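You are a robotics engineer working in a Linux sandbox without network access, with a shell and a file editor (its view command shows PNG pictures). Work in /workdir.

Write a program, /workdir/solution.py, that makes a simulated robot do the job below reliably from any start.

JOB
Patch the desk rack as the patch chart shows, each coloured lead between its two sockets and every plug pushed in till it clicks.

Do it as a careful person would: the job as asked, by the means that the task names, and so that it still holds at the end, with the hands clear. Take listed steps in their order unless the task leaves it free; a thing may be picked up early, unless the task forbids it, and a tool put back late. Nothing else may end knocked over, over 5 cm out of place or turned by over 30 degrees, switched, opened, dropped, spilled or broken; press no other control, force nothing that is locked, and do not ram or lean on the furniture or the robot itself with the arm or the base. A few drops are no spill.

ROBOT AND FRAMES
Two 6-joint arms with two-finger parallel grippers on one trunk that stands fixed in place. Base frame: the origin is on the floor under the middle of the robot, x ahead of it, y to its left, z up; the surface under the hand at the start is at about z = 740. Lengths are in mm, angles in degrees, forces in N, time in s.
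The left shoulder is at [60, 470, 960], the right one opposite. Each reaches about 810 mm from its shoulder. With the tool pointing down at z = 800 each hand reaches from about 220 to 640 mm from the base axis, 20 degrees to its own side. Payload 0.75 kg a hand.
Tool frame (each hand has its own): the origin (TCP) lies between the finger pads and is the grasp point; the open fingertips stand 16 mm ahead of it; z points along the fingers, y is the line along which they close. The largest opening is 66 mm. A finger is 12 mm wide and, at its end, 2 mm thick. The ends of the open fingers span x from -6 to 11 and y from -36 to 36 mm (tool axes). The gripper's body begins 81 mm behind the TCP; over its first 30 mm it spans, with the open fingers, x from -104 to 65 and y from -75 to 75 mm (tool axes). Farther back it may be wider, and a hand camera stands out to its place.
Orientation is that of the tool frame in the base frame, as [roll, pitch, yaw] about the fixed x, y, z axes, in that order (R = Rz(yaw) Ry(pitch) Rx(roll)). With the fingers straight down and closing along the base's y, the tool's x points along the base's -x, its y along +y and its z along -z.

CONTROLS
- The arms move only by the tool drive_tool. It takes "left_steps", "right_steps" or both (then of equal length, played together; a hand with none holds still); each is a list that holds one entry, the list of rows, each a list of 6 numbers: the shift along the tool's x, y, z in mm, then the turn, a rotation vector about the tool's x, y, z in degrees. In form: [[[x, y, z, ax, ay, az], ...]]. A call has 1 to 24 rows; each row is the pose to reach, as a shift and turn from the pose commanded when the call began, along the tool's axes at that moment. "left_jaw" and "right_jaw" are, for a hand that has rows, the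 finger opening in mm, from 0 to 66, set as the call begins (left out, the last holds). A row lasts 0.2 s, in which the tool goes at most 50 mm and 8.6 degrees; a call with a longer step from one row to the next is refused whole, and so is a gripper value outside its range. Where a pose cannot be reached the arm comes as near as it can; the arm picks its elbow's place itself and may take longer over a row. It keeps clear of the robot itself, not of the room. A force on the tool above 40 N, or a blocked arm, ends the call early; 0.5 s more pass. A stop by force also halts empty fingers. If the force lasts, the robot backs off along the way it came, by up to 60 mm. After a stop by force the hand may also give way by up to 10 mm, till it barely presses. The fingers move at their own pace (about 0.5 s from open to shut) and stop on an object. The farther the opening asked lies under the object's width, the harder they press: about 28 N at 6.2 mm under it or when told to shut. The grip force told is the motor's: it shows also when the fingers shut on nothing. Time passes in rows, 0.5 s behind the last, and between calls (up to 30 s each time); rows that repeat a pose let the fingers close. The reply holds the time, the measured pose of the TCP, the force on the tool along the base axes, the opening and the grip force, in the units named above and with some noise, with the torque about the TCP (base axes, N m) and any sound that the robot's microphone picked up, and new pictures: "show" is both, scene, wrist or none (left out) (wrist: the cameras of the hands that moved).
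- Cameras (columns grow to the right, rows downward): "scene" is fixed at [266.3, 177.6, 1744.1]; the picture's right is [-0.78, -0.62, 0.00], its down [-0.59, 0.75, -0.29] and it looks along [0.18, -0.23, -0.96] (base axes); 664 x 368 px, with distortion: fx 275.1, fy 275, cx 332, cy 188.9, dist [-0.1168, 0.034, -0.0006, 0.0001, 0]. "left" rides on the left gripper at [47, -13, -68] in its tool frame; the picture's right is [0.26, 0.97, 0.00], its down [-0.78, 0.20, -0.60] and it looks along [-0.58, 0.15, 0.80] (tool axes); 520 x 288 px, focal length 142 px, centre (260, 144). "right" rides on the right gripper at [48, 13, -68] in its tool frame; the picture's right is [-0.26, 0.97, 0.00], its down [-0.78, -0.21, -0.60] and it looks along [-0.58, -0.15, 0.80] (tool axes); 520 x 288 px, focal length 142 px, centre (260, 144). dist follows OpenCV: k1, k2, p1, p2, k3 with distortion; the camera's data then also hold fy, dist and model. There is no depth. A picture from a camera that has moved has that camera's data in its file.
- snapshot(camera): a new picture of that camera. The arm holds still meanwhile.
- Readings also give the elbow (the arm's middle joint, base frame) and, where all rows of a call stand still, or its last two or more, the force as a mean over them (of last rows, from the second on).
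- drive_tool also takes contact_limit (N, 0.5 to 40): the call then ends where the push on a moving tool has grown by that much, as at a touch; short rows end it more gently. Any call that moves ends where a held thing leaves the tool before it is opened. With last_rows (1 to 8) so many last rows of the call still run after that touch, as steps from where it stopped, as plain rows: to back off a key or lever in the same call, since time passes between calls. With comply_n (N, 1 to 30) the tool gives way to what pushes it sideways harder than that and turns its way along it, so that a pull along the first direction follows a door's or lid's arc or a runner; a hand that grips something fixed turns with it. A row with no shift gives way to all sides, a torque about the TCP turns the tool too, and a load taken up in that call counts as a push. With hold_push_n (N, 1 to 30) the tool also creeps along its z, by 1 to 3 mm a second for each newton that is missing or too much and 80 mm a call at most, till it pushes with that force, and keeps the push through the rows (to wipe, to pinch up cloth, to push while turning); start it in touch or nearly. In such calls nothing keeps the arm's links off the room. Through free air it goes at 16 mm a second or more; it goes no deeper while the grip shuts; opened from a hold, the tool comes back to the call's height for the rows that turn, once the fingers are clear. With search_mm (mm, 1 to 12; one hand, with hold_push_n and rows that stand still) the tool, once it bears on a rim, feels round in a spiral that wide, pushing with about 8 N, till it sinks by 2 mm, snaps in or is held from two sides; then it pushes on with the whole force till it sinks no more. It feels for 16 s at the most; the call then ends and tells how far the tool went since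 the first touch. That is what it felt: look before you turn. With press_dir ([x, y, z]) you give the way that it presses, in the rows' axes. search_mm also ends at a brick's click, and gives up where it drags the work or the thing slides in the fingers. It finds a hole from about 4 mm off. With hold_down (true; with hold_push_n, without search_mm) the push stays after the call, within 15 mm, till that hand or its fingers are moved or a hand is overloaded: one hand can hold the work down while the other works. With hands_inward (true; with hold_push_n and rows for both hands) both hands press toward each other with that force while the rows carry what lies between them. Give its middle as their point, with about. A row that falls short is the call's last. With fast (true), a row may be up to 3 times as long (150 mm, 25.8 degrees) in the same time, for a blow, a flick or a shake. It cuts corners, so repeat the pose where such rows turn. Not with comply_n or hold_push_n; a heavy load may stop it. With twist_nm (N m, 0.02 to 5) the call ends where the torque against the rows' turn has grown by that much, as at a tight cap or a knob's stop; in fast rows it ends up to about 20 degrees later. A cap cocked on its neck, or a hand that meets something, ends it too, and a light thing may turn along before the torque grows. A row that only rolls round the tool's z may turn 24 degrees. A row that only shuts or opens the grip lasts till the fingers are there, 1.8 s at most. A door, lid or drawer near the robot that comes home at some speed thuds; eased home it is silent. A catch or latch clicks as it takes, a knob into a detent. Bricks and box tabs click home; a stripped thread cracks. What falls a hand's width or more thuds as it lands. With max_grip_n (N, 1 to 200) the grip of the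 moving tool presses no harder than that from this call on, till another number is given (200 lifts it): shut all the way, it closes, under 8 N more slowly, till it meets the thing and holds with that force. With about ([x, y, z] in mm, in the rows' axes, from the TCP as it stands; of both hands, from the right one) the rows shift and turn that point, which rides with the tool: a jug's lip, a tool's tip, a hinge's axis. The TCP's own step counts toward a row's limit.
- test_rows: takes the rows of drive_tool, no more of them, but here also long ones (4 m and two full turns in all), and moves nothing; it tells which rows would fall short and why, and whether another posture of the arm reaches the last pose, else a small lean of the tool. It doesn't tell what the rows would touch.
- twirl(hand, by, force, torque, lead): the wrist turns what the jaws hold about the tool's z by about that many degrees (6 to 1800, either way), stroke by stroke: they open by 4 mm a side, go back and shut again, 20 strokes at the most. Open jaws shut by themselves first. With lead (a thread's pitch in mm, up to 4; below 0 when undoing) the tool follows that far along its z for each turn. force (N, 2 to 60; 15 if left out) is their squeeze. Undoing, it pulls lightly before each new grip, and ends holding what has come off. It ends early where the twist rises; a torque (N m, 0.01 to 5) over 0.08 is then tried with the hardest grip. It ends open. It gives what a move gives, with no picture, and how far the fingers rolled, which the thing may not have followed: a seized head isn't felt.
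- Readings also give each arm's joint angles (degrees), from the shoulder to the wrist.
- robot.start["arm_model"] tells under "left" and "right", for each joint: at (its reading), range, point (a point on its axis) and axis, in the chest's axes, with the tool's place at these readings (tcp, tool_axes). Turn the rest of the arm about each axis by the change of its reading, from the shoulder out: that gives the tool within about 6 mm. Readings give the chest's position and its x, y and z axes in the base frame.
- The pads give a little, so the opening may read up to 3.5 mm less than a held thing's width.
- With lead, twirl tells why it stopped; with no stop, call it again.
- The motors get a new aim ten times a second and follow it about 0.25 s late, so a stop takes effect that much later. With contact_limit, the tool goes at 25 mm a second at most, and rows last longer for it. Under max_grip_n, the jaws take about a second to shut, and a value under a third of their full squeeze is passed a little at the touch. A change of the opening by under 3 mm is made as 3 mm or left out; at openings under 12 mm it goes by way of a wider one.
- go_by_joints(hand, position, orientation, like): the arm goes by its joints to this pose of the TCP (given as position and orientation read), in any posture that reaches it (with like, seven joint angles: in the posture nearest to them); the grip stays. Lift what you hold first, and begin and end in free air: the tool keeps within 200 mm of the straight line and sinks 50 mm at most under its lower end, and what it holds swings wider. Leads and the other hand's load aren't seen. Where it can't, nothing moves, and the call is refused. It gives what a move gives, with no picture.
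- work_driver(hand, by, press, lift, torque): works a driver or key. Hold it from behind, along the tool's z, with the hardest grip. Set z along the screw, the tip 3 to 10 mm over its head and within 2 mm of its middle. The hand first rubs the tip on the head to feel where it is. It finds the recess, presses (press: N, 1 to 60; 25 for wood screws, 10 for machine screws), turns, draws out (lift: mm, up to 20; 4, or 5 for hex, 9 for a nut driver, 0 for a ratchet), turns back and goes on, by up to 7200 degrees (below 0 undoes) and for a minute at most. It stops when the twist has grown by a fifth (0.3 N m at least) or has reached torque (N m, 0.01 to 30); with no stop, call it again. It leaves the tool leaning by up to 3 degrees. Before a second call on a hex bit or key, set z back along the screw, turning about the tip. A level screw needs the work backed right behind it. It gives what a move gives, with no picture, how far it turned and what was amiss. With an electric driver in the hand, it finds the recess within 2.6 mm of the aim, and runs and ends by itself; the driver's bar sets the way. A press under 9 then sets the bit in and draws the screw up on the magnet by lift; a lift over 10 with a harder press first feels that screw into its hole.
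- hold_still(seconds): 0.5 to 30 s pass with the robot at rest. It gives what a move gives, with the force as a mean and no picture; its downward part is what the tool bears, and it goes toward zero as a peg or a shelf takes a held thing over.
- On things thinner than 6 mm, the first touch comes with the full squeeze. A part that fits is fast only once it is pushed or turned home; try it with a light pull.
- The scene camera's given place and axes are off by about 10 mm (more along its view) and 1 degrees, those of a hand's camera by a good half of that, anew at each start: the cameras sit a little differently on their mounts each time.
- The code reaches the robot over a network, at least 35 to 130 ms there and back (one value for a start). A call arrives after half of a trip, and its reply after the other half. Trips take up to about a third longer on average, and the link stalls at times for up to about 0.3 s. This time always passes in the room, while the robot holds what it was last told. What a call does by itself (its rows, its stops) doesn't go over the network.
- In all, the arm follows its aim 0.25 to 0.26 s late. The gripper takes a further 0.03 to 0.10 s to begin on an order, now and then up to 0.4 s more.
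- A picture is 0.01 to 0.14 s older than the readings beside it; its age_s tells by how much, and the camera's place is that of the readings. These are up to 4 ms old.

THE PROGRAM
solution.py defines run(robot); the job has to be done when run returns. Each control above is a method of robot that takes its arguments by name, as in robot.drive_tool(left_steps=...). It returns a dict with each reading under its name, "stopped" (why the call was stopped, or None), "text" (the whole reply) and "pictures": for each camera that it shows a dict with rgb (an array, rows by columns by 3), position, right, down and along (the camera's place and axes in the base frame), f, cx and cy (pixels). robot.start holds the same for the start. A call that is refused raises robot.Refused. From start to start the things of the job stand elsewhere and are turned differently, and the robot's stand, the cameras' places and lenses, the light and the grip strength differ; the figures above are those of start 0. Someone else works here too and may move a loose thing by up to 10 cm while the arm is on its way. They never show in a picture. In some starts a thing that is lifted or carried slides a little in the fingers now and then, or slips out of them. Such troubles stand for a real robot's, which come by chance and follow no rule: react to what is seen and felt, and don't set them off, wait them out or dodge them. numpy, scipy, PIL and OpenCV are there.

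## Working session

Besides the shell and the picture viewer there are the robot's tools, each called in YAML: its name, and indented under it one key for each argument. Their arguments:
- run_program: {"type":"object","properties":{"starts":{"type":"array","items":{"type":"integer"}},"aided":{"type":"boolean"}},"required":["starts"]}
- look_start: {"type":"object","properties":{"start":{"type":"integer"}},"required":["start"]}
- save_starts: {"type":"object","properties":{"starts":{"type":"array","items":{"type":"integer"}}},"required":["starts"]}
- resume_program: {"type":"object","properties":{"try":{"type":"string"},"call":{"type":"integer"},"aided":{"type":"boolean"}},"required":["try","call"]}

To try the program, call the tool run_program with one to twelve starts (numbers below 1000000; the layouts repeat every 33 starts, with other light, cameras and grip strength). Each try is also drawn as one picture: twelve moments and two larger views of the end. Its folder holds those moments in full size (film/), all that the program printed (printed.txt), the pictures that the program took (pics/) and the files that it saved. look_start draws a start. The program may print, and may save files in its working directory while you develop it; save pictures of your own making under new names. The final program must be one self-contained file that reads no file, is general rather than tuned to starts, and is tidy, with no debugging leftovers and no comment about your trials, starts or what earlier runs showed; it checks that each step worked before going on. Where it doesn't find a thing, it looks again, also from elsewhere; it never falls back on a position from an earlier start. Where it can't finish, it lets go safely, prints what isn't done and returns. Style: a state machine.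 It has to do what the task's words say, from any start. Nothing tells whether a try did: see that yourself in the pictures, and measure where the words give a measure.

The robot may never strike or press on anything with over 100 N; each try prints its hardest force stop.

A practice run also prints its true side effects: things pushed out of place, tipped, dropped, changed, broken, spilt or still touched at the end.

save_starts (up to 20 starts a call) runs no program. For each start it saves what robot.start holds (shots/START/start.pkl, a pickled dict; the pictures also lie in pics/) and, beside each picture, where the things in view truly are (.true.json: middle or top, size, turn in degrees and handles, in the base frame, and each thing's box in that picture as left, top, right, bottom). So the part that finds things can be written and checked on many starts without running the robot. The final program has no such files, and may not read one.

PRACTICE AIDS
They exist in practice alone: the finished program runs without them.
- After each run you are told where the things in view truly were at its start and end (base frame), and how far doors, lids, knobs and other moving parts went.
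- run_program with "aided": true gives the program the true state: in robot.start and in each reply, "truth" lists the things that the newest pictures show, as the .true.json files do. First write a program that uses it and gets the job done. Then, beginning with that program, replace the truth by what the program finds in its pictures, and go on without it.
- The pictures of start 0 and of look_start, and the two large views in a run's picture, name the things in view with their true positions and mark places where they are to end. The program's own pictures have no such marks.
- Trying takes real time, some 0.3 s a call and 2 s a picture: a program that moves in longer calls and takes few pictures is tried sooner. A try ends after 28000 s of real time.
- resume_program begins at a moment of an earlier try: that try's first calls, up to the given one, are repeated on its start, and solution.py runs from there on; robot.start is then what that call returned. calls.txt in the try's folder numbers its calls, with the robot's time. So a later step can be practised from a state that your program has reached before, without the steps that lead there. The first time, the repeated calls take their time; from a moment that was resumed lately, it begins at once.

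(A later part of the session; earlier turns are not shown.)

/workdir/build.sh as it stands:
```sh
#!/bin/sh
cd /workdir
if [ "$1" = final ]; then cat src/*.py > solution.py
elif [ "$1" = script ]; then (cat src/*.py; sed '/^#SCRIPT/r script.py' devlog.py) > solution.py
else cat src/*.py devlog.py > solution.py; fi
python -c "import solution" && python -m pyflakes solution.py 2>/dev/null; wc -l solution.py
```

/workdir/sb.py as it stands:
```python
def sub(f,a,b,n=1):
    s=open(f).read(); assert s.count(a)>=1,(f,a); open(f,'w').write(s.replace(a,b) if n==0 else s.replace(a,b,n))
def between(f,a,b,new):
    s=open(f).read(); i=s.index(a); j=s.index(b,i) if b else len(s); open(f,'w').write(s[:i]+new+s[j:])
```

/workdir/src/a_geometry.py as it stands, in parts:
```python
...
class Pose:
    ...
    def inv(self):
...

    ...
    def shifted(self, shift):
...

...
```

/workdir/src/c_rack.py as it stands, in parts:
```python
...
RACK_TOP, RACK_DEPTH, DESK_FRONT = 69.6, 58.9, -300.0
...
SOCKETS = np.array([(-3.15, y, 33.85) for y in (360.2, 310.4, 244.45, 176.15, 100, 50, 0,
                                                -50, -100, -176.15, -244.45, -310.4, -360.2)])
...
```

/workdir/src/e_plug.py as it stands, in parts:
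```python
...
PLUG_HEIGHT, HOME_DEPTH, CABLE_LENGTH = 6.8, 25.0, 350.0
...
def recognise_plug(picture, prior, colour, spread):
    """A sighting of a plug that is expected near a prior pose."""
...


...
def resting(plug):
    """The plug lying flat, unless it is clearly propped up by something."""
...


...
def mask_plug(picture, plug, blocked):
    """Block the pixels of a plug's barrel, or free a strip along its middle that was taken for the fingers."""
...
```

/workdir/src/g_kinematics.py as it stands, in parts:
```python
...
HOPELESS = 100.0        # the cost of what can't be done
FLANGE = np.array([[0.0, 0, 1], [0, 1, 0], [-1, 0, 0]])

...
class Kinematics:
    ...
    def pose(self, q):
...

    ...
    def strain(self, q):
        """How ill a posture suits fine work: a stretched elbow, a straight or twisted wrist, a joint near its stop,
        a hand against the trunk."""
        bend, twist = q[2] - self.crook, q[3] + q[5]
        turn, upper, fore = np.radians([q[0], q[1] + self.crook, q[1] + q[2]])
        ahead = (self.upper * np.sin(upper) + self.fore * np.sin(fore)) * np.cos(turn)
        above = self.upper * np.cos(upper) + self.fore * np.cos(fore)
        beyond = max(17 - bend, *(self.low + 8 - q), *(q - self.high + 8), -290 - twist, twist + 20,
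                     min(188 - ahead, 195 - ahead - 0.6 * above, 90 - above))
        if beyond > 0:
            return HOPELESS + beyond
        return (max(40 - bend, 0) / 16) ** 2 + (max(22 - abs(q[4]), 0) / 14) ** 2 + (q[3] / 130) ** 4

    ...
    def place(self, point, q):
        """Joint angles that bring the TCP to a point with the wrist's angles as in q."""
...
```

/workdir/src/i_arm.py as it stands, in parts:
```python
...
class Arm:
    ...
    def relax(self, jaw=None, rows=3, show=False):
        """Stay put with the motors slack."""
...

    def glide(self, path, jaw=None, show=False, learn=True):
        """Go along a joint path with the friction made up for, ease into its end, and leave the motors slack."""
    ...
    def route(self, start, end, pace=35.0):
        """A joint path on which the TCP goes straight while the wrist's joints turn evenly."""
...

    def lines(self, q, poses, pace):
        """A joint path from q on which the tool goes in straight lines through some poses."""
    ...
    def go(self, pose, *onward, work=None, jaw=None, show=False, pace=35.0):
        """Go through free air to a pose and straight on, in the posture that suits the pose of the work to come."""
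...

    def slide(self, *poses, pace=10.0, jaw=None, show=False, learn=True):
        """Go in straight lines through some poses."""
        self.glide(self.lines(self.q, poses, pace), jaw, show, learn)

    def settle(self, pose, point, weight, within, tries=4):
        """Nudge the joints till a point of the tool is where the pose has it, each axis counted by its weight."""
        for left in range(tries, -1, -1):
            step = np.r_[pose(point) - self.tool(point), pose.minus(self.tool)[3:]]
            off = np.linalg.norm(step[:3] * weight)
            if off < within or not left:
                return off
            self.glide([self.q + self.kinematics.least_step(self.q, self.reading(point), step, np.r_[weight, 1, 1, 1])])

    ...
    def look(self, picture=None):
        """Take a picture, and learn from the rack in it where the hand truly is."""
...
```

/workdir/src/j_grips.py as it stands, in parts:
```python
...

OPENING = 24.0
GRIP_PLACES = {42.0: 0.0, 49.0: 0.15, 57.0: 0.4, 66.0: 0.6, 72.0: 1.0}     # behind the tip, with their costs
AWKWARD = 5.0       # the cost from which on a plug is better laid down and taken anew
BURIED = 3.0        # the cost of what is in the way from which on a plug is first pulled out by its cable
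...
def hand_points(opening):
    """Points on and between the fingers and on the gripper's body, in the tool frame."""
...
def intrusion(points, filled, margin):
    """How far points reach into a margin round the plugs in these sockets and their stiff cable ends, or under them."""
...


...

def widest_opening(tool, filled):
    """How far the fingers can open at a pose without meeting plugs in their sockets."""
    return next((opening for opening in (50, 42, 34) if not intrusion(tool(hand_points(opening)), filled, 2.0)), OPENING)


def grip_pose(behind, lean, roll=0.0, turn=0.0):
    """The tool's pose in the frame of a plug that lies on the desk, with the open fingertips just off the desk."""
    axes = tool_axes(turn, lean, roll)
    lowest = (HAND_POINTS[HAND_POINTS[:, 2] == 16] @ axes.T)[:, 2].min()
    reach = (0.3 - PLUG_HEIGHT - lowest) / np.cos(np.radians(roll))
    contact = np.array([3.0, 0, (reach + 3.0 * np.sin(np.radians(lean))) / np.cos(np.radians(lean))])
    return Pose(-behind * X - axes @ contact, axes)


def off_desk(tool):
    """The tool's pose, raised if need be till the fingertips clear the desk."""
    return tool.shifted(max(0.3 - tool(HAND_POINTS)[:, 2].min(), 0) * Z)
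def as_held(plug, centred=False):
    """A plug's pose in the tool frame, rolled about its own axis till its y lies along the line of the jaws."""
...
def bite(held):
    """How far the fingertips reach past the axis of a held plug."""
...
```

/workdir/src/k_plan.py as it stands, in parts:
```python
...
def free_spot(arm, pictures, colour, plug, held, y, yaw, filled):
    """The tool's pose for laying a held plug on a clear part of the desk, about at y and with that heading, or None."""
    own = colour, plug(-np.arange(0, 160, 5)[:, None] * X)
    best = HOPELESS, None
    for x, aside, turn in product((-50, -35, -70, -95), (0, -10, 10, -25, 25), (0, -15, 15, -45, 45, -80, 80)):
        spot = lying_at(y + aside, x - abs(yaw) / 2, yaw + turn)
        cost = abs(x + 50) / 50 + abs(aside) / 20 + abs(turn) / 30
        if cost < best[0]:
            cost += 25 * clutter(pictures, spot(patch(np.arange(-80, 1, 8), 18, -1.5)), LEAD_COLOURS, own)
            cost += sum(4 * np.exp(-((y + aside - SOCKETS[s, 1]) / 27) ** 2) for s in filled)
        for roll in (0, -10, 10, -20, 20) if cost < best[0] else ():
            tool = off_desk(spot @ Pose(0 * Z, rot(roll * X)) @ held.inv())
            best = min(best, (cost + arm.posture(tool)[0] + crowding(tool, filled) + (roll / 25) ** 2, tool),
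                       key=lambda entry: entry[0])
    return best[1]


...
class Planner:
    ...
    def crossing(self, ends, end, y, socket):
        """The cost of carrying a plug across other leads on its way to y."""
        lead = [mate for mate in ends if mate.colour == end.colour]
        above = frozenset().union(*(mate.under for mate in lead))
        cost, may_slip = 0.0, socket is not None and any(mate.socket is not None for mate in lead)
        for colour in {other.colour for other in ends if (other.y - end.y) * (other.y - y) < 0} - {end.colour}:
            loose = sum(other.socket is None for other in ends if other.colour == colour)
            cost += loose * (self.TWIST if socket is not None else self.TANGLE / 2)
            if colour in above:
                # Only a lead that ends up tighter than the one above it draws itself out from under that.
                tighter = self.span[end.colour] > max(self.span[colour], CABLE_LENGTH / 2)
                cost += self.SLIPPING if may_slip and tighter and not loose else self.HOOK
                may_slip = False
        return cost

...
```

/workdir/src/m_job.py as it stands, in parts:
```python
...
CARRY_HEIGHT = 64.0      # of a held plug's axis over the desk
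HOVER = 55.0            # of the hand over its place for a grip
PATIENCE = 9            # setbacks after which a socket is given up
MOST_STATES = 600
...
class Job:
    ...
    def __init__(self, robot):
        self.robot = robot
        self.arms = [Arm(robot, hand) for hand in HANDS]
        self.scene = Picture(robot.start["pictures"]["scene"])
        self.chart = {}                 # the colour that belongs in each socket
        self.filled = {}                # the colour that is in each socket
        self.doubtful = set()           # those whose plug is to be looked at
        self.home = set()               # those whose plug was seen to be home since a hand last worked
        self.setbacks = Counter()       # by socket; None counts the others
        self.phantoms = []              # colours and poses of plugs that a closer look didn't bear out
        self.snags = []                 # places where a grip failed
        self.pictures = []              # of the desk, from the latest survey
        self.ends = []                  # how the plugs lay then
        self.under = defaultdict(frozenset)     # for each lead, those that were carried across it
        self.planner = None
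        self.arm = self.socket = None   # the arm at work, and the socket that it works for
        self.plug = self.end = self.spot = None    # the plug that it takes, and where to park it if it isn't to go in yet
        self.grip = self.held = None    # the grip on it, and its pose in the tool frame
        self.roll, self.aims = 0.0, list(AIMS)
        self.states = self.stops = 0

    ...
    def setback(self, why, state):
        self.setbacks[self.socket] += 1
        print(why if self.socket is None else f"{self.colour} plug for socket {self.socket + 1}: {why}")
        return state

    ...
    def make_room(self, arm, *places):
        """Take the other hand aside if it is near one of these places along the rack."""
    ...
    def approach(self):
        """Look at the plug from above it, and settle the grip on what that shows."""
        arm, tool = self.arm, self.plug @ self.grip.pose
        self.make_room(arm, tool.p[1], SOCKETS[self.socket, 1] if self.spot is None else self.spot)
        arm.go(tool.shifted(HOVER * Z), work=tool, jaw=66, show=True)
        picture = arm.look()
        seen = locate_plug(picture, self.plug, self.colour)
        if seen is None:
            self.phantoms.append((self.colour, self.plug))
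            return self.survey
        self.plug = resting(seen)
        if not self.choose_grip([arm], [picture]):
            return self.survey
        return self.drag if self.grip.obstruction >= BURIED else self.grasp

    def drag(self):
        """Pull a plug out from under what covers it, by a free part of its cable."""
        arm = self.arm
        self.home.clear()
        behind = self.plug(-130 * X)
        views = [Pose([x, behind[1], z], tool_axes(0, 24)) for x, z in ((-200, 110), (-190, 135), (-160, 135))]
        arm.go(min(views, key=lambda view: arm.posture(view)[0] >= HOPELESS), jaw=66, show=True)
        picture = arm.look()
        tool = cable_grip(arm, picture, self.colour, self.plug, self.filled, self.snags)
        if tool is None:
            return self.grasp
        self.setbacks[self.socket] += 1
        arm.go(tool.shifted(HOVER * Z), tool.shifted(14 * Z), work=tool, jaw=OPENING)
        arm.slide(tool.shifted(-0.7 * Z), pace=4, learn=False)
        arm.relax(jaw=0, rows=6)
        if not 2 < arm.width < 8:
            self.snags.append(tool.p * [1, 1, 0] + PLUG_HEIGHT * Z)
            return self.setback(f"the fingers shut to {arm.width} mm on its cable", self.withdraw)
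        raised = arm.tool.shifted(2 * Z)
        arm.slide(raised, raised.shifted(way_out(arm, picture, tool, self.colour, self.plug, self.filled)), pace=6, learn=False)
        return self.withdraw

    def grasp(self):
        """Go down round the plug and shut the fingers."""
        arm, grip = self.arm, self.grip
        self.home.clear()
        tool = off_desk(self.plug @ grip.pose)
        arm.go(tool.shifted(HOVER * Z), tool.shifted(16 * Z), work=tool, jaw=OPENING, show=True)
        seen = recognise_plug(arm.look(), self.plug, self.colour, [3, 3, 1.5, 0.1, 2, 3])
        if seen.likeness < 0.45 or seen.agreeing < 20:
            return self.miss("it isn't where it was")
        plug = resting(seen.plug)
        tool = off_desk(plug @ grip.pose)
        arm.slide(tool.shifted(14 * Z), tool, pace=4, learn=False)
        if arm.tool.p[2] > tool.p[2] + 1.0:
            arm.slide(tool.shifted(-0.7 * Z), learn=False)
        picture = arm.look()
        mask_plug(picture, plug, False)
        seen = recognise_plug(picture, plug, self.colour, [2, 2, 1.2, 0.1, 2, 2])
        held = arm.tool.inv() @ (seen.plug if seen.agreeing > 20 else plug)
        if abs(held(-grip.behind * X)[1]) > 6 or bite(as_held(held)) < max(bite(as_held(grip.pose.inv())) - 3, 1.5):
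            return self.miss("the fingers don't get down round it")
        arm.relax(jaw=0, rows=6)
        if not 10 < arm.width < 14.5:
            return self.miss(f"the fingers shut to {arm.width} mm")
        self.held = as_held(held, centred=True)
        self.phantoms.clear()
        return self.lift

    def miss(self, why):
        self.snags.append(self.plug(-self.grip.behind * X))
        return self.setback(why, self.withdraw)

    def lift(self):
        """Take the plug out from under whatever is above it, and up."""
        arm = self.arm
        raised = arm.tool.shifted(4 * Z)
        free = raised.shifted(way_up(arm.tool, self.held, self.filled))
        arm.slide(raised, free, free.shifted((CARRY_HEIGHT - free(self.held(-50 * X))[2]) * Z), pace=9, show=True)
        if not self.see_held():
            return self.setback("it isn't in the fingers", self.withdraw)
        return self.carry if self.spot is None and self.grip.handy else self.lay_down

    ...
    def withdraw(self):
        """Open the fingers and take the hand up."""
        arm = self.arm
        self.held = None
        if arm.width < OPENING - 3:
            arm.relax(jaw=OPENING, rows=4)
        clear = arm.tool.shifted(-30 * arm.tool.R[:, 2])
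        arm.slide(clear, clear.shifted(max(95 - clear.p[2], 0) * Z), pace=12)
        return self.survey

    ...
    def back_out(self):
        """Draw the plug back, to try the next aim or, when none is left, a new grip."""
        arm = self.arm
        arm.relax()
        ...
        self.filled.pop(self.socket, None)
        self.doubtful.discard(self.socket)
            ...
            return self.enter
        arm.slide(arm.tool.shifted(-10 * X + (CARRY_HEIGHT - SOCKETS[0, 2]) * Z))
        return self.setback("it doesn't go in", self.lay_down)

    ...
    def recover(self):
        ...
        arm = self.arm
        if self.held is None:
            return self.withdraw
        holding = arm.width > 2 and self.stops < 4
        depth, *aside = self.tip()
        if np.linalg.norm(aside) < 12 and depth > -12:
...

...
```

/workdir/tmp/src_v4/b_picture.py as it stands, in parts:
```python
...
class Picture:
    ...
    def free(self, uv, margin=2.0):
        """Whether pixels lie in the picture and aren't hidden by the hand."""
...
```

```bash
cd /workdir; cat > tmp/e1.py <<'E'
import sys; sys.path.insert(0,'.')
from sb import *
f='src/g_kinematics.py'
between(f,'        bend, twist = q[2] - self.crook, q[3] + q[5]','        if beyond > 0:','''        bend, twist = q[2] - self.crook, q[3] + q[5]
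        x, _, z = (self.pose(q)(GRIPPER_REAR) - self.shoulder).T
        beyond = max(17 - bend, *(self.low + 8 - q), *(q - self.high + 8), -290 - twist, twist + 20,
                     *np.minimum(144 - x, -95 - z))
''')
sub(f,'''FLANGE = ''','''GRIPPER_REAR = np.array([(-104, -25, -96), (-104, 25, -96), (-20, -75, -96), (-20, 75, -96)])
FLANGE = ''')

f='src/i_arm.py'
between(f,'    def slide(self','    def settle','''    def slide(self, *poses, rise=0.0, pace=10.0, jaw=None, show=False, learn=True):
        """Go in straight lines through some poses, and then rise with the wrist's joints as they are."""
        path = self.lines(self.q, poses, pace)
        if rise > 0:
            path += self.route(path[-1], self.kinematics.place(self.kinematics.pose(path[-1]).p + rise * Z, path[-1]), pace)
        self.glide(path, jaw, show, learn)

''')

f='src/j_grips.py'
between(f,'def widest_opening','def grip_pose','''def widest_opening(tool, filled):
    """How far the fingers can open at a pose without meeting the desk or plugs in their sockets."""
    for opening in (50, 42, 34):
        points = tool(hand_points(opening))
        if points[:, 2].min() > -0.5 and not intrusion(points, filled, 2.0):
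            return opening
    return OPENING


def hovering(tool):
    """The pose above a grip from which to look at it, with the wide open fingers clear of the rack."""
    near = tool(hand_points(66))[:, 0].max() > -15
    return tool.shifted((RACK_TOP + 18 if near else HOVER) * Z)


''')
sub(f,'OPENING = 24.0\n','OPENING = 24.0\nHOVER = 55.0        # of the hand over its place for a grip\n')

f='src/m_job.py'
sub(f,'HOVER = 55.0            # of the hand over its place for a grip\n','')
sub(f,'arm.go(tool.shifted(HOVER * Z), work=tool, jaw=66, show=True)','arm.go(hovering(tool), work=tool, jaw=66, show=True)')
between(f,'''        tool = off_desk(self.plug @ grip.pose)
        arm.go(tool''','''        arm.relax(jaw=0, rows=6)
        if not 10''','''        tool = off_desk(self.plug @ grip.pose)
        self.attempt = self.plug(-grip.behind * X)
        arm.go(hovering(tool), tool.shifted(16 * Z), work=tool, jaw=OPENING, show=True)
        seen = recognise_plug(arm.look(), self.plug, self.colour, [3, 3, 1.5, 0.1, 2, 3])
        if seen.likeness < 0.45 or seen.agreeing < 20:
            return self.miss("it isn't where it was")
        plug = resting(seen.plug)
        for above in (14, 3):
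            tool = off_desk(plug @ grip.pose)
            arm.slide(tool.shifted(above * Z), tool, pace=4, learn=False)
            if arm.tool.p[2] > tool.p[2] + 1.0:
                arm.slide(tool.shifted(-0.7 * Z), learn=False)
            picture = arm.look()
            mask_plug(picture, plug, False)
            seen = recognise_plug(picture, plug, self.colour, [2, 2, 1.2, 0.1, 2, 2])
            plug = seen.plug if seen.agreeing > 20 else plug
            held = arm.tool.inv() @ plug
            if abs(held(-grip.behind * X)[1]) < 6 and bite(as_held(held)) > max(bite(as_held(grip.pose.inv())) - 3, 1.5):
                break
            plug = resting(plug)
        else:
            return self.miss("the fingers don't get down round it")
''')
sub(f,'''        self.snags.append(self.plug(-self.grip.behind * X))
        return self.setback(why, self.withdraw)''','''        self.snags.append(self.attempt)
        return self.setback(why, self.withdraw)''')
sub(f,'''        self.setbacks[self.socket] += 1
        arm.go(tool.shifted(HOVER''','''        self.setbacks[self.socket] += 1
        self.attempt = tool.p * [1, 1, 0] + PLUG_HEIGHT * Z
        arm.go(tool.shifted(HOVER''')
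sub(f,'''            self.snags.append(tool.p * [1, 1, 0] + PLUG_HEIGHT * Z)
            return self.setback(f"the fingers shut to {arm.width} mm on its cable", self.withdraw)''','''            return self.miss(f"the fingers shut to {arm.width} mm on its cable")''')
sub(f,'''        self.make_room(arm, tool.p[1], SOCKETS[self.socket, 1] if''','''        self.attempt = self.plug(-self.grip.behind * X)
        self.make_room(arm, tool.p[1], SOCKETS[self.socket, 1] if''')
sub(f,'''        self.held = as_held(held, centred=True)
''','''        self.held, self.attempt = as_held(held, centred=True), None
''')
sub(f,'''        self.arm = self.socket = None
        self.stops = 0''','''        self.arm = self.socket = self.attempt = None
        self.stops = 0''')
sub(f,'''        if self.held is None:
            return self.withdraw
        holding''','''        if self.held is None:
            self.snags += [] if self.attempt is None else [self.attempt]
            return self.withdraw
        holding''')
sub(f,'''        self.roll, self.aims = 0.0''','''        self.attempt = None             # the place of a grip that is being tried
        self.roll, self.aims = 0.0''')
sub(f,'arm.slide(raised, free, free.shifted((CARRY_HEIGHT - free(self.held(-50 * X))[2]) * Z), pace=9, show=True)','arm.slide(raised, free, rise=CARRY_HEIGHT - free(self.held(-50 * X))[2], pace=9, show=True)')
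sub(f,'arm.slide(clear, clear.shifted(max(95 - clear.p[2], 0) * Z), pace=12)','arm.slide(clear, rise=95 - clear.p[2], pace=12)')
sub(f,'arm.slide(arm.tool.shifted(-10 * X + (CARRY_HEIGHT - SOCKETS[0, 2]) * Z))','arm.slide(arm.tool.shifted(-10 * X), rise=CARRY_HEIGHT - SOCKETS[0, 2])')

f='src/k_plan.py'
between(f,'''        for colour in {other.colour for other in ends if (other.y''','''                # Only a lead''','''        passed = Counter(other.colour for other in ends if other.colour != end.colour and (other.y - end.y) * (other.y - y) < 0)
        for colour, count in passed.items():
            loose = sum(other.socket is None for other in ends if other.colour == colour)
            cost += loose * (self.TWIST if socket is not None else self.TANGLE / 2)
            if colour in above:
''')
sub(f,'if may_slip and tighter and not loose else','if may_slip and tighter and count == 1 and not loose else')
E
python tmp/e1.py && ./build.sh && sed -n '/def crossing/,/return cost/p' src/k_plan.py && cat pa.sh && python fe2.py "0,15,20,30" | cut -c1-250
```

```text
2197 solution.py
    def crossing(self, ends, end, y, socket):
        """The cost of carrying a plug across other leads on its way to y."""
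        lead = [mate for mate in ends if mate.colour == end.colour]
        above = frozenset().union(*(mate.under for mate in lead))
        cost, may_slip = 0.0, socket is not None and any(mate.socket is not None for mate in lead)
        passed = Counter(other.colour for other in ends if other.colour != end.colour and (other.y - end.y) * (other.y - y) < 0)
        for colour, count in passed.items():
            loose = sum(other.socket is None for other in ends if other.colour == colour)
            cost += loose * (self.TWIST if socket is not None else self.TANGLE / 2)
            if colour in above:
                # Only a lead that ends up tighter than the one above it draws itself out from under that.
                tighter = self.span[end.colour] > max(self.span[colour], CABLE_LENGTH / 2)
                cost += self.SLIPPING if may_slip and tighter and count == 1 and not loose else self.HOOK
                may_slip = False
        return cost
(python fe2.py "*range(0,33,2)" > tmp/p1.txt &  python fe2.py "*range(1,33,2)" > tmp/p2.txt; wait); cat tmp/p1.txt tmp/p2.txt | sort -n
0 w-35~-55 w10>6 b-193>9 b-116>5 y273~416 y225~366 r163>1 r132>2 w-55~-105 g-323>11 g-250>7 w-105>10 y366>3 y354>4(2) | 12s max 4
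15 y314~416 y266~366 r119>2 r70>1 y366>3 y354>4(2) b-163>9 b-236>5(2) g-339~-365 g-287>11 w-1>6 w-60>10 g-365>7 | 12s max 4
20 y321~415 y274~365 r151>1 r132>2 y365>3 y354>4(2) w8>6 b-151>9 b-103>5 w-60~-105 g-291>11 g-241>7 w-105>10 | 13s max 4
30 y262~416 y210~366 r133>1 r132>2 w-10~-55 w41>6 b-143>9 b-91>5 y366>3 y354>4(2) w-55~-105 g-310>11 g-250>7 w-105>10 | 15s max 5
```

```bash
cd /workdir; python - <<'E'
from sb import *
f='src/j_grips.py'
sub(f,'product((-50, -35, -70, -95),','product((-30, -48, -70, -95),')
sub(f,'x - abs(yaw) / 2, yaw + turn)','x - abs(yaw) / 3, yaw + turn)')
sub(f,'cost = abs(x + 50) / 50 +','cost = abs(x + 30) / 60 +')
E
./build.sh
```

```text
2197 solution.py
Traceback (most recent call last):
  File "<stdin>", line 3, in <module>
  File "/workdir/sb.py", line 2, in sub
    s=open(f).read(); assert s.count(a)>=1,(f,a); open(f,'w').write(s.replace(a,b) if n==0 else s.replace(a,b,n))
                             ^^^^^^^^^^^^^
AssertionError: ('src/j_grips.py', 'product((-50, -35, -70, -95),')
```

run_program:
  starts: [18,19,20,21,24,25,27,30,32,12,1,13]
  aided: true

```text
start 18: the program ran to its end; ended at 830 s after 317 calls; force stops 0; side effects: none; picture: runs/016_start18/film.png
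truly, at the start (base frame, mm): red patch lead middle [287.0, 173.0, 744.0]; red patch plug middle [412.0, 141.0, 747.0], turned -116.0 degrees; red patch plug middle [384.0, 95.0, 747.0], turned -117.0 degrees; yellow patch lead middle [365.0, 233.0, 744.0]; yellow patch plug middle [467.0, 279.0, 747.0], turned -61.0 degrees; yellow patch plug middle [492.0, 233.0, 747.0], turned -61.0 degrees; blue patch lead middle [339.0, -124.0, 744.0]; blue patch plug middle [461.0, -88.0, 747.0], turned -85.0 degrees; blue patch plug middle [465.0, -140.0, 747.0], turned -85.0 degrees; white patch lead middle [360.0, 72.0, 744.0]; white patch plug middle [486.0, 66.0, 747.0], turned -105.0 degrees; white patch plug middle [473.0, 16.0, 747.0], turned -104.0 degrees; green patch lead middle [327.0, -352.0, 744.0]; green patch plug middle [431.0, -281.0, 747.0], turned -67.0 degrees; green patch plug middle [451.0, -328.0, 747.0], turned -67.0 degrees
truly, at the end (base frame, mm): red patch lead middle [413.0, 264.0, 764.0]; red patch plug middle [536.0, 300.0, 774.0], turned -90.0 degrees; red patch plug middle [537.0, 234.0, 774.0], turned -90.0 degrees; yellow patch lead middle [432.0, 153.0, 765.0]; yellow patch plug middle [537.0, 90.0, 774.0], turned -91.0 degrees; yellow patch plug middle [537.0, 165.0, 774.0], turned -89.0 degrees; blue patch lead middle [425.0, -75.0, 763.0]; blue patch plug middle [537.0, 39.0, 774.0], turned -88.0 degrees; blue patch plug middle [537.0, -185.0, 774.0], turned -91.0 degrees; white patch lead middle [428.0, -130.0, 762.0]; white patch plug middle [536.0, -11.0, 774.0], turned -88.0 degrees; white patch plug middle [537.0, -253.0, 774.0], turned -91.0 degrees; green patch lead middle [432.0, -191.0, 766.0]; green patch plug middle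 [537.0, -61.0, 774.0], turned -88.0 degrees; green patch plug middle [537.0, -319.0, 774.0], turned -92.0 degrees
All leads are patched.

start 19: the program ran to its end; ended at 1251 s after 442 calls; force stops 0; side effects: none; picture: runs/016_start19/film.png
truly, at the start (base frame, mm): red patch lead middle [368.0, 255.0, 744.0]; red patch plug middle [488.0, 213.0, 747.0], turned -121.0 degrees; red patch plug middle [461.0, 169.0, 747.0], turned -121.0 degrees; yellow patch lead middle [267.0, 344.0, 743.0]; yellow patch plug middle [392.0, 319.0, 747.0], turned -113.0 degrees; yellow patch plug middle [370.0, 273.0, 747.0], turned -112.0 degrees; blue patch lead middle [328.0, -130.0, 748.0]; blue patch plug middle [454.0, -103.0, 747.0], turned 108.0 degrees; blue patch plug middle [432.0, -143.0, 748.0], turned 72.0 degrees; white patch lead middle [353.0, -45.0, 746.0]; white patch plug middle [445.0, 36.0, 747.0], turned -65.0 degrees; white patch plug middle [484.0, -19.0, 747.0], turned -68.0 degrees; green patch lead middle [301.0, -198.0, 744.0]; green patch plug middle [424.0, -172.0, 747.0], turned -90.0 degrees; green patch plug middle [424.0, -224.0, 747.0], turned -90.0 degrees
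truly, at the end (base frame, mm): red patch lead middle [414.0, 315.0, 760.0]; red patch plug middle [537.0, 350.0, 774.0], turned -90.0 degrees; red patch plug middle [537.0, 284.0, 774.0], turned -90.0 degrees; yellow patch lead middle [424.0, 172.0, 763.0]; yellow patch plug middle [537.0, 140.0, 774.0], turned -91.0 degrees; yellow patch plug middle [537.0, 216.0, 774.0], turned -89.0 degrees; blue patch lead middle [445.0, -29.0, 776.0]; blue patch plug middle [537.0, 89.0, 774.0], turned 91.0 degrees; blue patch plug middle [537.0, -136.0, 773.0], turned 89.0 degrees; white patch lead middle [432.0, -72.0, 765.0]; white patch plug middle [537.0, 40.0, 774.0], turned -90.0 degrees; white patch plug middle [537.0, -204.0, 774.0], turned -91.0 degrees; green patch lead middle [438.0, -138.0, 766.0]; green patch plug middle [536.0, -269.0, 774.0], turned -92.0 degrees; green patch plug middle [537.0, -11.0, 773.0], turned -88.0 degrees
All leads are patched.

start 20: the program ran to its end; ended at 884 s after 332 calls; force stops 0; side effects: none; picture: runs/016_start20/film.png
truly, at the start (base frame, mm): red patch lead middle [292.0, 122.0, 747.0]; red patch plug middle [394.0, 146.0, 748.0], turned 113.0 degrees; red patch plug middle [417.0, 103.0, 747.0], turned 75.0 degrees; yellow patch lead middle [331.0, 239.0, 744.0]; yellow patch plug middle [431.0, 317.0, 747.0], turned -64.0 degrees; yellow patch plug middle [454.0, 270.0, 747.0], turned -64.0 degrees; blue patch lead middle [342.0, -78.0, 744.0]; blue patch plug middle [458.0, -121.0, 747.0], turned -124.0 degrees; blue patch plug middle [433.0, -168.0, 747.0], turned -122.0 degrees; white patch lead middle [339.0, 9.0, 746.0]; white patch plug middle [467.0, -6.0, 747.0], turned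 -108.0 degrees; white patch plug middle [444.0, -61.0, 747.0], turned -112.0 degrees; green patch lead middle [340.0, -307.0, 744.0]; green patch plug middle [452.0, -247.0, 747.0], turned -74.0 degrees; green patch plug middle [466.0, -297.0, 747.0], turned -74.0 degrees
truly, at the end (base frame, mm): red patch lead middle [421.0, 264.0, 771.0]; red patch plug middle [537.0, 300.0, 774.0], turned 90.0 degrees; red patch plug middle [537.0, 234.0, 774.0], turned 90.0 degrees; yellow patch lead middle [423.0, 123.0, 763.0]; yellow patch plug middle [537.0, 90.0, 774.0], turned -91.0 degrees; yellow patch plug middle [537.0, 165.0, 774.0], turned -89.0 degrees; blue patch lead middle [426.0, -74.0, 763.0]; blue patch plug middle [537.0, 39.0, 774.0], turned -88.0 degrees; blue patch plug middle [537.0, -185.0, 774.0], turned -91.0 degrees; white patch lead middle [430.0, -130.0, 762.0]; white patch plug middle [537.0, -11.0, 774.0], turned -89.0 degrees; white patch plug middle [537.0, -254.0, 774.0], turned -91.0 degrees; green patch lead middle [432.0, -190.0, 766.0]; green patch plug middle [537.0, -61.0, 774.0], turned -88.0 degrees; green patch plug middle [537.0, -319.0, 774.0], turned -92.0 degrees
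All leads are patched.

start 21: the program ran to its end; ended at 784 s after 296 calls; force stops 0; side effects: none; picture: runs/016_start21/film.png
truly, at the start (base frame, mm): red patch lead middle [291.0, 251.0, 744.0]; red patch plug middle [415.0, 229.0, 747.0], turned -112.0 degrees; red patch plug middle [396.0, 181.0, 747.0], turned -112.0 degrees; yellow patch lead middle [307.0, 363.0, 744.0]; yellow patch plug middle [433.0, 370.0, 747.0], turned -98.0 degrees; yellow patch plug middle [426.0, 319.0, 747.0], turned -98.0 degrees; blue patch lead middle [285.0, -86.0, 746.0]; blue patch plug middle [393.0, -15.0, 747.0], turned -65.0 degrees; blue patch plug middle [397.0, -45.0, 747.0], turned -60.0 degrees; white patch lead middle [316.0, 48.0, 744.0]; white patch plug middle [433.0, 97.0, 747.0], turned -79.0 degrees; white patch plug middle [442.0, 46.0, 747.0], turned -79.0 degrees; green patch lead middle [260.0, -164.0, 745.0]; green patch plug middle [374.0, -123.0, 747.0], turned -82.0 degrees; green patch plug middle [392.0, -176.0, 747.0], turned -85.0 degrees
truly, at the end (base frame, mm): red patch lead middle [364.0, 367.0, 760.0]; red patch plug middle [487.0, 400.0, 774.0], turned -90.0 degrees; red patch plug middle [487.0, 334.0, 774.0], turned -90.0 degrees; yellow patch lead middle [373.0, 228.0, 763.0]; yellow patch plug middle [487.0, 190.0, 774.0], turned -91.0 degrees; yellow patch plug middle [487.0, 266.0, 774.0], turned -89.0 degrees; blue patch lead middle [376.0, 23.0, 760.0]; blue patch plug middle [487.0, 139.0, 774.0], turned -88.0 degrees; blue patch plug middle [487.0, -85.0, 774.0], turned -91.0 degrees; white patch lead middle [382.0, -29.0, 763.0]; white patch plug middle [486.0, 89.0, 774.0], turned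 -88.0 degrees; white patch plug middle [487.0, -153.0, 774.0], turned -91.0 degrees; green patch lead middle [390.0, -79.0, 762.0]; green patch plug middle [487.0, -219.0, 774.0], turned -92.0 degrees; green patch plug middle [487.0, 40.0, 774.0], turned -89.0 degrees
All leads are patched.

start 24: the program ran to its end; ended at 1427 s after 518 calls; force stops 0; side effects: none; picture: runs/016_start24/film.png
truly, at the start (base frame, mm): red patch lead middle [359.0, 245.0, 748.0]; red patch plug middle [487.0, 247.0, 747.0], turned -101.0 degrees; red patch plug middle [477.0, 196.0, 747.0], turned -101.0 degrees; yellow patch lead middle [250.0, 301.0, 742.0]; yellow patch plug middle [369.0, 341.0, 747.0], turned -83.0 degrees; yellow patch plug middle [376.0, 290.0, 747.0], turned -83.0 degrees; blue patch lead middle [339.0, -77.0, 744.0]; blue patch plug middle [462.0, -46.0, 747.0], turned -88.0 degrees; blue patch plug middle [464.0, -98.0, 747.0], turned -87.0 degrees; white patch lead middle [336.0, 86.0, 744.0]; white patch plug middle [458.0, 121.0, 747.0], turned -86.0 degrees; white patch plug middle [461.0, 69.0, 747.0], turned -86.0 degrees; green patch lead middle [330.0, -312.0, 744.0]; green patch plug middle [428.0, -232.0, 747.0], turned -63.0 degrees; green patch plug middle [452.0, -278.0, 747.0], turned -63.0 degrees
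truly, at the end (base frame, mm): red patch lead middle [412.0, 316.0, 767.0]; red patch plug middle [537.0, 350.0, 774.0], turned -90.0 degrees; red patch plug middle [537.0, 284.0, 774.0], turned -90.0 degrees; yellow patch lead middle [424.0, 168.0, 762.0]; yellow patch plug middle [536.0, 141.0, 774.0], turned -91.0 degrees; yellow patch plug middle [537.0, 216.0, 774.0], turned -89.0 degrees; blue patch lead middle [392.0, -123.0, 753.0]; blue patch plug middle [455.0, 3.0, 748.0], turned -38.0 degrees; blue patch plug middle [537.0, -136.0, 774.0], turned -90.0 degrees; white patch lead middle [431.0, -82.0, 759.0]; white patch plug middle [537.0, 39.0, 774.0], turned -88.0 degrees; white patch plug middle [537.0, -204.0, 774.0], turned -91.0 degrees; green patch lead middle [432.0, -139.0, 765.0]; green patch plug middle [537.0, -11.0, 774.0], turned -88.0 degrees; green patch plug middle [536.0, -269.0, 774.0], turned -92.0 degrees
Not done or not confirmed: blue plug in socket 6

start 25: the program ran to its end; ended at 924 s after 359 calls; force stops 1, the hardest at 40 N; side effects: none; picture: runs/016_start25/film.png
truly, at the start (base frame, mm): red patch lead middle [340.0, 244.0, 745.0]; red patch plug middle [466.0, 210.0, 748.0], turned -115.0 degrees; red patch plug middle [437.0, 170.0, 747.0], turned -114.0 degrees; yellow patch lead middle [341.0, 267.0, 745.0]; yellow patch plug middle [441.0, 345.0, 747.0], turned -64.0 degrees; yellow patch plug middle [462.0, 299.0, 747.0], turned -63.0 degrees; blue patch lead middle [355.0, -176.0, 748.0]; blue patch plug middle [468.0, -116.0, 748.0], turned -74.0 degrees; blue patch plug middle [482.0, -172.0, 747.0], turned -75.0 degrees; white patch lead middle [315.0, 68.0, 744.0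]; white patch plug middle [438.0, 94.0, 747.0], turned -90.0 degrees; white patch plug middle [438.0, 42.0, 747.0], turned -90.0 degrees; green patch lead middle [376.0, -186.0, 744.0]; green patch plug middle [492.0, -237.0, 747.0], turned -126.0 degrees; green patch plug middle [462.0, -279.0, 747.0], turned -125.0 degrees
truly, at the end (base frame, mm): red patch lead middle [442.0, 268.0, 766.0]; red patch plug middle [537.0, 349.0, 774.0], turned -87.0 degrees; red patch plug middle [536.0, 284.0, 774.0], turned -89.0 degrees; yellow patch lead middle [425.0, 204.0, 766.0]; yellow patch plug middle [537.0, 141.0, 774.0], turned -92.0 degrees; yellow patch plug middle [537.0, 217.0, 774.0], turned -92.0 degrees; blue patch lead middle [443.0, -14.0, 768.0]; blue patch plug middle [537.0, -135.0, 774.0], turned -92.0 degrees; blue patch plug middle [537.0, 89.0, 774.0], turned -88.0 degrees; white patch lead middle [430.0, -81.0, 759.0]; white patch plug middle [537.0, 39.0, 774.0], turned -88.0 degrees; white patch plug middle [537.0, -203.0, 774.0], turned -92.0 degrees; green patch lead middle [470.0, -151.0, 802.0]; green patch plug middle [537.0, -10.0, 774.0], turned -90.0 degrees; green patch plug middle [536.0, -270.0, 774.0], turned -90.0 degrees
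All leads are patched.

start 27: the program ran to its end; ended at 1380 s after 489 calls; force stops 0; side effects: none; picture: runs/016_start27/film.png
truly, at the start (base frame, mm): red patch lead middle [330.0, 65.0, 744.0]; red patch plug middle [441.0, 124.0, 747.0], turned -74.0 degrees; red patch plug middle [456.0, 74.0, 747.0], turned -73.0 degrees; yellow patch lead middle [318.0, 259.0, 744.0]; yellow patch plug middle [427.0, 322.0, 747.0], turned -72.0 degrees; yellow patch plug middle [443.0, 273.0, 747.0], turned -72.0 degrees; blue patch lead middle [299.0, -111.0, 745.0]; blue patch plug middle [424.0, -103.0, 747.0], turned -98.0 degrees; blue patch plug middle [420.0, -152.0, 747.0], turned -98.0 degrees; white patch lead middle [318.0, -26.0, 747.0]; white patch plug middle [433.0, 21.0, 747.0], turned -80.0 degrees; white patch plug middle [446.0, -28.0, 747.0], turned -79.0 degrees; green patch lead middle [357.0, -287.0, 744.0]; green patch plug middle [483.0, -296.0, 747.0], turned -106.0 degrees; green patch plug middle [469.0, -346.0, 747.0], turned -106.0 degrees
truly, at the end (base frame, mm): red patch lead middle [414.0, 267.0, 761.0]; red patch plug middle [537.0, 300.0, 774.0], turned -90.0 degrees; red patch plug middle [537.0, 234.0, 774.0], turned -90.0 degrees; yellow patch lead middle [424.0, 120.0, 762.0]; yellow patch plug middle [537.0, 90.0, 774.0], turned -91.0 degrees; yellow patch plug middle [537.0, 166.0, 774.0], turned -89.0 degrees; blue patch lead middle [425.0, -73.0, 764.0]; blue patch plug middle [537.0, 39.0, 774.0], turned -88.0 degrees; blue patch plug middle [537.0, -185.0, 774.0], turned -92.0 degrees; white patch lead middle [410.0, -5.0, 761.0]; white patch plug middle [537.0, -10.0, 774.0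], turned -90.0 degrees; white patch plug middle [465.0, 91.0, 750.0], turned -33.0 degrees; green patch lead middle [433.0, -189.0, 765.0]; green patch plug middle [537.0, -61.0, 774.0], turned -88.0 degrees; green patch plug middle [537.0, -319.0, 774.0], turned -92.0 degrees
Not done or not confirmed: white plug in socket 11

start 30: the program ran to its end; ended at 1380 s after 488 calls; force stops 1, the hardest at 49 N; side effects: none; picture: runs/016_start30/film.png
truly, at the start (base frame, mm): red patch lead middle [293.0, 41.0, 745.0]; red patch plug middle [383.0, 131.0, 747.0], turned -57.0 degrees; red patch plug middle [409.0, 87.0, 747.0], turned -56.0 degrees; yellow patch lead middle [252.0, 230.0, 744.0]; yellow patch plug middle [376.0, 252.0, 747.0], turned -92.0 degrees; yellow patch plug middle [374.0, 200.0, 747.0], turned -92.0 degrees; blue patch lead middle [281.0, -147.0, 744.0]; blue patch plug middle [398.0, -99.0, 747.0], turned -80.0 degrees; blue patch plug middle [407.0, -150.0, 747.0], turned -79.0 degrees; white patch lead middle [319.0, -1.0, 745.0]; white patch plug middle [441.0, 32.0, 747.0], turned -86.0 degrees; white patch plug middle [444.0, -19.0, 747.0], turned -86.0 degrees; green patch lead middle [305.0, -331.0, 744.0]; green patch plug middle [413.0, -266.0, 747.0], turned -71.0 degrees; green patch plug middle [430.0, -315.0, 747.0], turned -71.0 degrees
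truly, at the end (base frame, mm): red patch lead middle [370.0, 241.0, 759.0]; red patch plug middle [487.0, 299.0, 774.0], turned -89.0 degrees; red patch plug middle [486.0, 234.0, 774.0], turned -90.0 degrees; yellow patch lead middle [374.0, 116.0, 770.0]; yellow patch plug middle [487.0, 90.0, 775.0], turned -90.0 degrees; yellow patch plug middle [487.0, 166.0, 774.0], turned -89.0 degrees; blue patch lead middle [376.0, -72.0, 761.0]; blue patch plug middle [487.0, 39.0, 774.0], turned -88.0 degrees; blue patch plug middle [487.0, -185.0, 774.0], turned -92.0 degrees; white patch lead middle [366.0, 96.0, 760.0]; white patch plug middle [363.0, 240.0, 747.0], turned 43.0 degrees; white patch plug middle [487.0, -9.0, 774.0], turned -92.0 degrees; green patch lead middle [382.0, -190.0, 768.0]; green patch plug middle [486.0, -61.0, 774.0], turned -88.0 degrees; green patch plug middle [487.0, -319.0, 774.0], turned -92.0 degrees
Not done or not confirmed: white plug in socket 11

start 32: the program ran to its end; ended at 915 s after 348 calls; force stops 0; side effects: none; picture: runs/016_start32/film.png
truly, at the start (base frame, mm): red patch lead middle [342.0, 243.0, 744.0]; red patch plug middle [470.0, 217.0, 747.0], turned -111.0 degrees; red patch plug middle [444.0, 177.0, 747.0], turned -110.0 degrees; yellow patch lead middle [302.0, 251.0, 748.0]; yellow patch plug middle [416.0, 307.0, 747.0], turned -76.0 degrees; yellow patch plug middle [427.0, 259.0, 749.0], turned -73.0 degrees; blue patch lead middle [328.0, -180.0, 747.0]; blue patch plug middle [429.0, -104.0, 747.0], turned -65.0 degrees; blue patch plug middle [453.0, -152.0, 747.0], turned -67.0 degrees; white patch lead middle [377.0, 111.0, 744.0]; white patch plug middle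 [493.0, 61.0, 747.0], turned -125.0 degrees; white patch plug middle [463.0, 19.0, 747.0], turned -125.0 degrees; green patch lead middle [343.0, -245.0, 744.0]; green patch plug middle [465.0, -211.0, 747.0], turned -86.0 degrees; green patch plug middle [468.0, -263.0, 747.0], turned -86.0 degrees
truly, at the end (base frame, mm): red patch lead middle [414.0, 317.0, 761.0]; red patch plug middle [537.0, 350.0, 774.0], turned -90.0 degrees; red patch plug middle [537.0, 284.0, 774.0], turned -90.0 degrees; yellow patch lead middle [424.0, 167.0, 762.0]; yellow patch plug middle [536.0, 141.0, 774.0], turned -91.0 degrees; yellow patch plug middle [537.0, 216.0, 774.0], turned -89.0 degrees; blue patch lead middle [425.0, -26.0, 765.0]; blue patch plug middle [537.0, 89.0, 774.0], turned -87.0 degrees; blue patch plug middle [537.0, -135.0, 774.0], turned -91.0 degrees; white patch lead middle [429.0, -80.0, 763.0]; white patch plug middle [537.0, 39.0, 774.0], turned -88.0 degrees; white patch plug middle [537.0, -204.0, 774.0], turned -90.0 degrees; green patch lead middle [432.0, -140.0, 769.0]; green patch plug middle [537.0, -11.0, 774.0], turned -88.0 degrees; green patch plug middle [536.0, -269.0, 774.0], turned -92.0 degrees
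All leads are patched.

start 12: the program ran to its end; ended at 878 s after 331 calls; force stops 0; side effects: none; picture: runs/016_start12/film.png
truly, at the start (base frame, mm): red patch lead middle [301.0, 207.0, 744.0]; red patch plug middle [427.0, 194.0, 747.0], turned -108.0 degrees; red patch plug middle [411.0, 144.0, 747.0], turned -108.0 degrees; yellow patch lead middle [286.0, 324.0, 744.0]; yellow patch plug middle [412.0, 332.0, 747.0], turned -98.0 degrees; yellow patch plug middle [405.0, 281.0, 747.0], turned -98.0 degrees; blue patch lead middle [293.0, -105.0, 744.0]; blue patch plug middle [415.0, -73.0, 747.0], turned -87.0 degrees; blue patch plug middle [418.0, -125.0, 747.0], turned -87.0 degrees; white patch lead middle [301.0, 33.0, 744.0]; white patch plug middle [426.0, 56.0, 747.0], turned -91.0 degrees; white patch plug middle [424.0, 4.0, 747.0], turned -91.0 degrees; green patch lead middle [297.0, -228.0, 744.0]; green patch plug middle [422.0, -212.0, 747.0], turned -94.0 degrees; green patch plug middle [418.0, -264.0, 747.0], turned -94.0 degrees
truly, at the end (base frame, mm): red patch lead middle [363.0, 265.0, 763.0]; red patch plug middle [487.0, 300.0, 774.0], turned -90.0 degrees; red patch plug middle [486.0, 234.0, 774.0], turned -90.0 degrees; yellow patch lead middle [374.0, 122.0, 763.0]; yellow patch plug middle [487.0, 90.0, 774.0], turned -90.0 degrees; yellow patch plug middle [487.0, 166.0, 774.0], turned -89.0 degrees; blue patch lead middle [376.0, -76.0, 761.0]; blue patch plug middle [487.0, 39.0, 774.0], turned -88.0 degrees; blue patch plug middle [487.0, -185.0, 774.0], turned -92.0 degrees; white patch lead middle [379.0, -128.0, 761.0]; white patch plug middle [487.0, -11.0, 774.0],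 turned -89.0 degrees; white patch plug middle [487.0, -253.0, 774.0], turned -92.0 degrees; green patch lead middle [386.0, -188.0, 773.0]; green patch plug middle [486.0, -319.0, 774.0], turned -92.0 degrees; green patch plug middle [487.0, -61.0, 774.0], turned -88.0 degrees
All leads are patched.

start 1: the program ran to its end; ended at 1027 s after 395 calls; force stops 0; side effects: none; picture: runs/016_start1/film.png
truly, at the start (base frame, mm): red patch lead middle [296.0, 206.0, 745.0]; red patch plug middle [419.0, 211.0, 747.0], turned -98.0 degrees; red patch plug middle [417.0, 164.0, 747.0], turned -99.0 degrees; yellow patch lead middle [335.0, 286.0, 745.0]; yellow patch plug middle [457.0, 319.0, 747.0], turned -86.0 degrees; yellow patch plug middle [461.0, 269.0, 747.0], turned -87.0 degrees; blue patch lead middle [345.0, -96.0, 744.0]; blue patch plug middle [459.0, -41.0, 747.0], turned -77.0 degrees; blue patch plug middle [471.0, -92.0, 747.0], turned -76.0 degrees; white patch lead middle [360.0, 78.0, 744.0]; white patch plug middle [481.0, 115.0, 747.0], turned -85.0 degrees; white patch plug middle [485.0, 63.0, 747.0], turned -85.0 degrees; green patch lead middle [350.0, -302.0, 744.0]; green patch plug middle [452.0, -227.0, 747.0], turned -65.0 degrees; green patch plug middle [474.0, -274.0, 747.0], turned -65.0 degrees
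truly, at the end (base frame, mm): red patch lead middle [414.0, 316.0, 771.0]; red patch plug middle [537.0, 350.0, 774.0], turned -90.0 degrees; red patch plug middle [537.0, 284.0, 774.0], turned -90.0 degrees; yellow patch lead middle [426.0, 163.0, 760.0]; yellow patch plug middle [537.0, 141.0, 774.0], turned -91.0 degrees; yellow patch plug middle [537.0, 215.0, 773.0], turned -90.0 degrees; blue patch lead middle [426.0, -27.0, 765.0]; blue patch plug middle [537.0, 89.0, 773.0], turned -87.0 degrees; blue patch plug middle [537.0, -135.0, 774.0], turned -92.0 degrees; white patch lead middle [429.0, -80.0, 764.0]; white patch plug middle [537.0, 39.0, 774.0], turned -88.0 degrees; white patch plug middle [537.0, -203.0, 774.0], turned -91.0 degrees; green patch lead middle [432.0, -139.0, 767.0]; green patch plug middle [537.0, -11.0, 774.0], turned -88.0 degrees; green patch plug middle [537.0, -269.0, 774.0], turned -92.0 degrees
All leads are patched.

start 13: the program ran to its end; ended at 1065 s after 417 calls; force stops 0; side effects: none; picture: runs/016_start13/film.png
truly, at the start (base frame, mm): red patch lead middle [296.0, 143.0, 744.0]; red patch plug middle [422.0, 159.0, 747.0], turned -94.0 degrees; red patch plug middle [418.0, 108.0, 747.0], turned -94.0 degrees; yellow patch lead middle [326.0, 323.0, 744.0]; yellow patch plug middle [452.0, 326.0, 747.0], turned -100.0 degrees; yellow patch plug middle [443.0, 275.0, 747.0], turned -100.0 degrees; blue patch lead middle [307.0, -138.0, 746.0]; blue patch plug middle [432.0, -113.0, 747.0], turned -91.0 degrees; blue patch plug middle [429.0, -167.0, 747.0], turned -91.0 degrees; white patch lead middle [359.0, 17.0, 744.0]; white patch plug middle [477.0, 61.0, 747.0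], turned -82.0 degrees; white patch plug middle [485.0, 9.0, 747.0], turned -82.0 degrees; green patch lead middle [313.0, -234.0, 745.0]; green patch plug middle [437.0, -254.0, 747.0], turned -110.0 degrees; green patch plug middle [420.0, -302.0, 747.0], turned -110.0 degrees
truly, at the end (base frame, mm): red patch lead middle [414.0, 268.0, 761.0]; red patch plug middle [537.0, 300.0, 774.0], turned -90.0 degrees; red patch plug middle [537.0, 234.0, 774.0], turned -90.0 degrees; yellow patch lead middle [424.0, 118.0, 762.0]; yellow patch plug middle [536.0, 91.0, 774.0], turned -91.0 degrees; yellow patch plug middle [537.0, 165.0, 774.0], turned -89.0 degrees; blue patch lead middle [425.0, -81.0, 767.0]; blue patch plug middle [537.0, 39.0, 774.0], turned -88.0 degrees; blue patch plug middle [537.0, -185.0, 774.0], turned -92.0 degrees; white patch lead middle [428.0, -124.0, 766.0]; white patch plug middle [537.0, -11.0, 774.0], turned -89.0 degrees; white patch plug middle [537.0, -253.0, 774.0], turned -92.0 degrees; green patch lead middle [435.0, -185.0, 762.0]; green patch plug middle [537.0, -60.0, 774.0], turned -89.0 degrees; green patch plug middle [537.0, -319.0, 774.0], turned -92.0 degrees
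All leads are patched.
```

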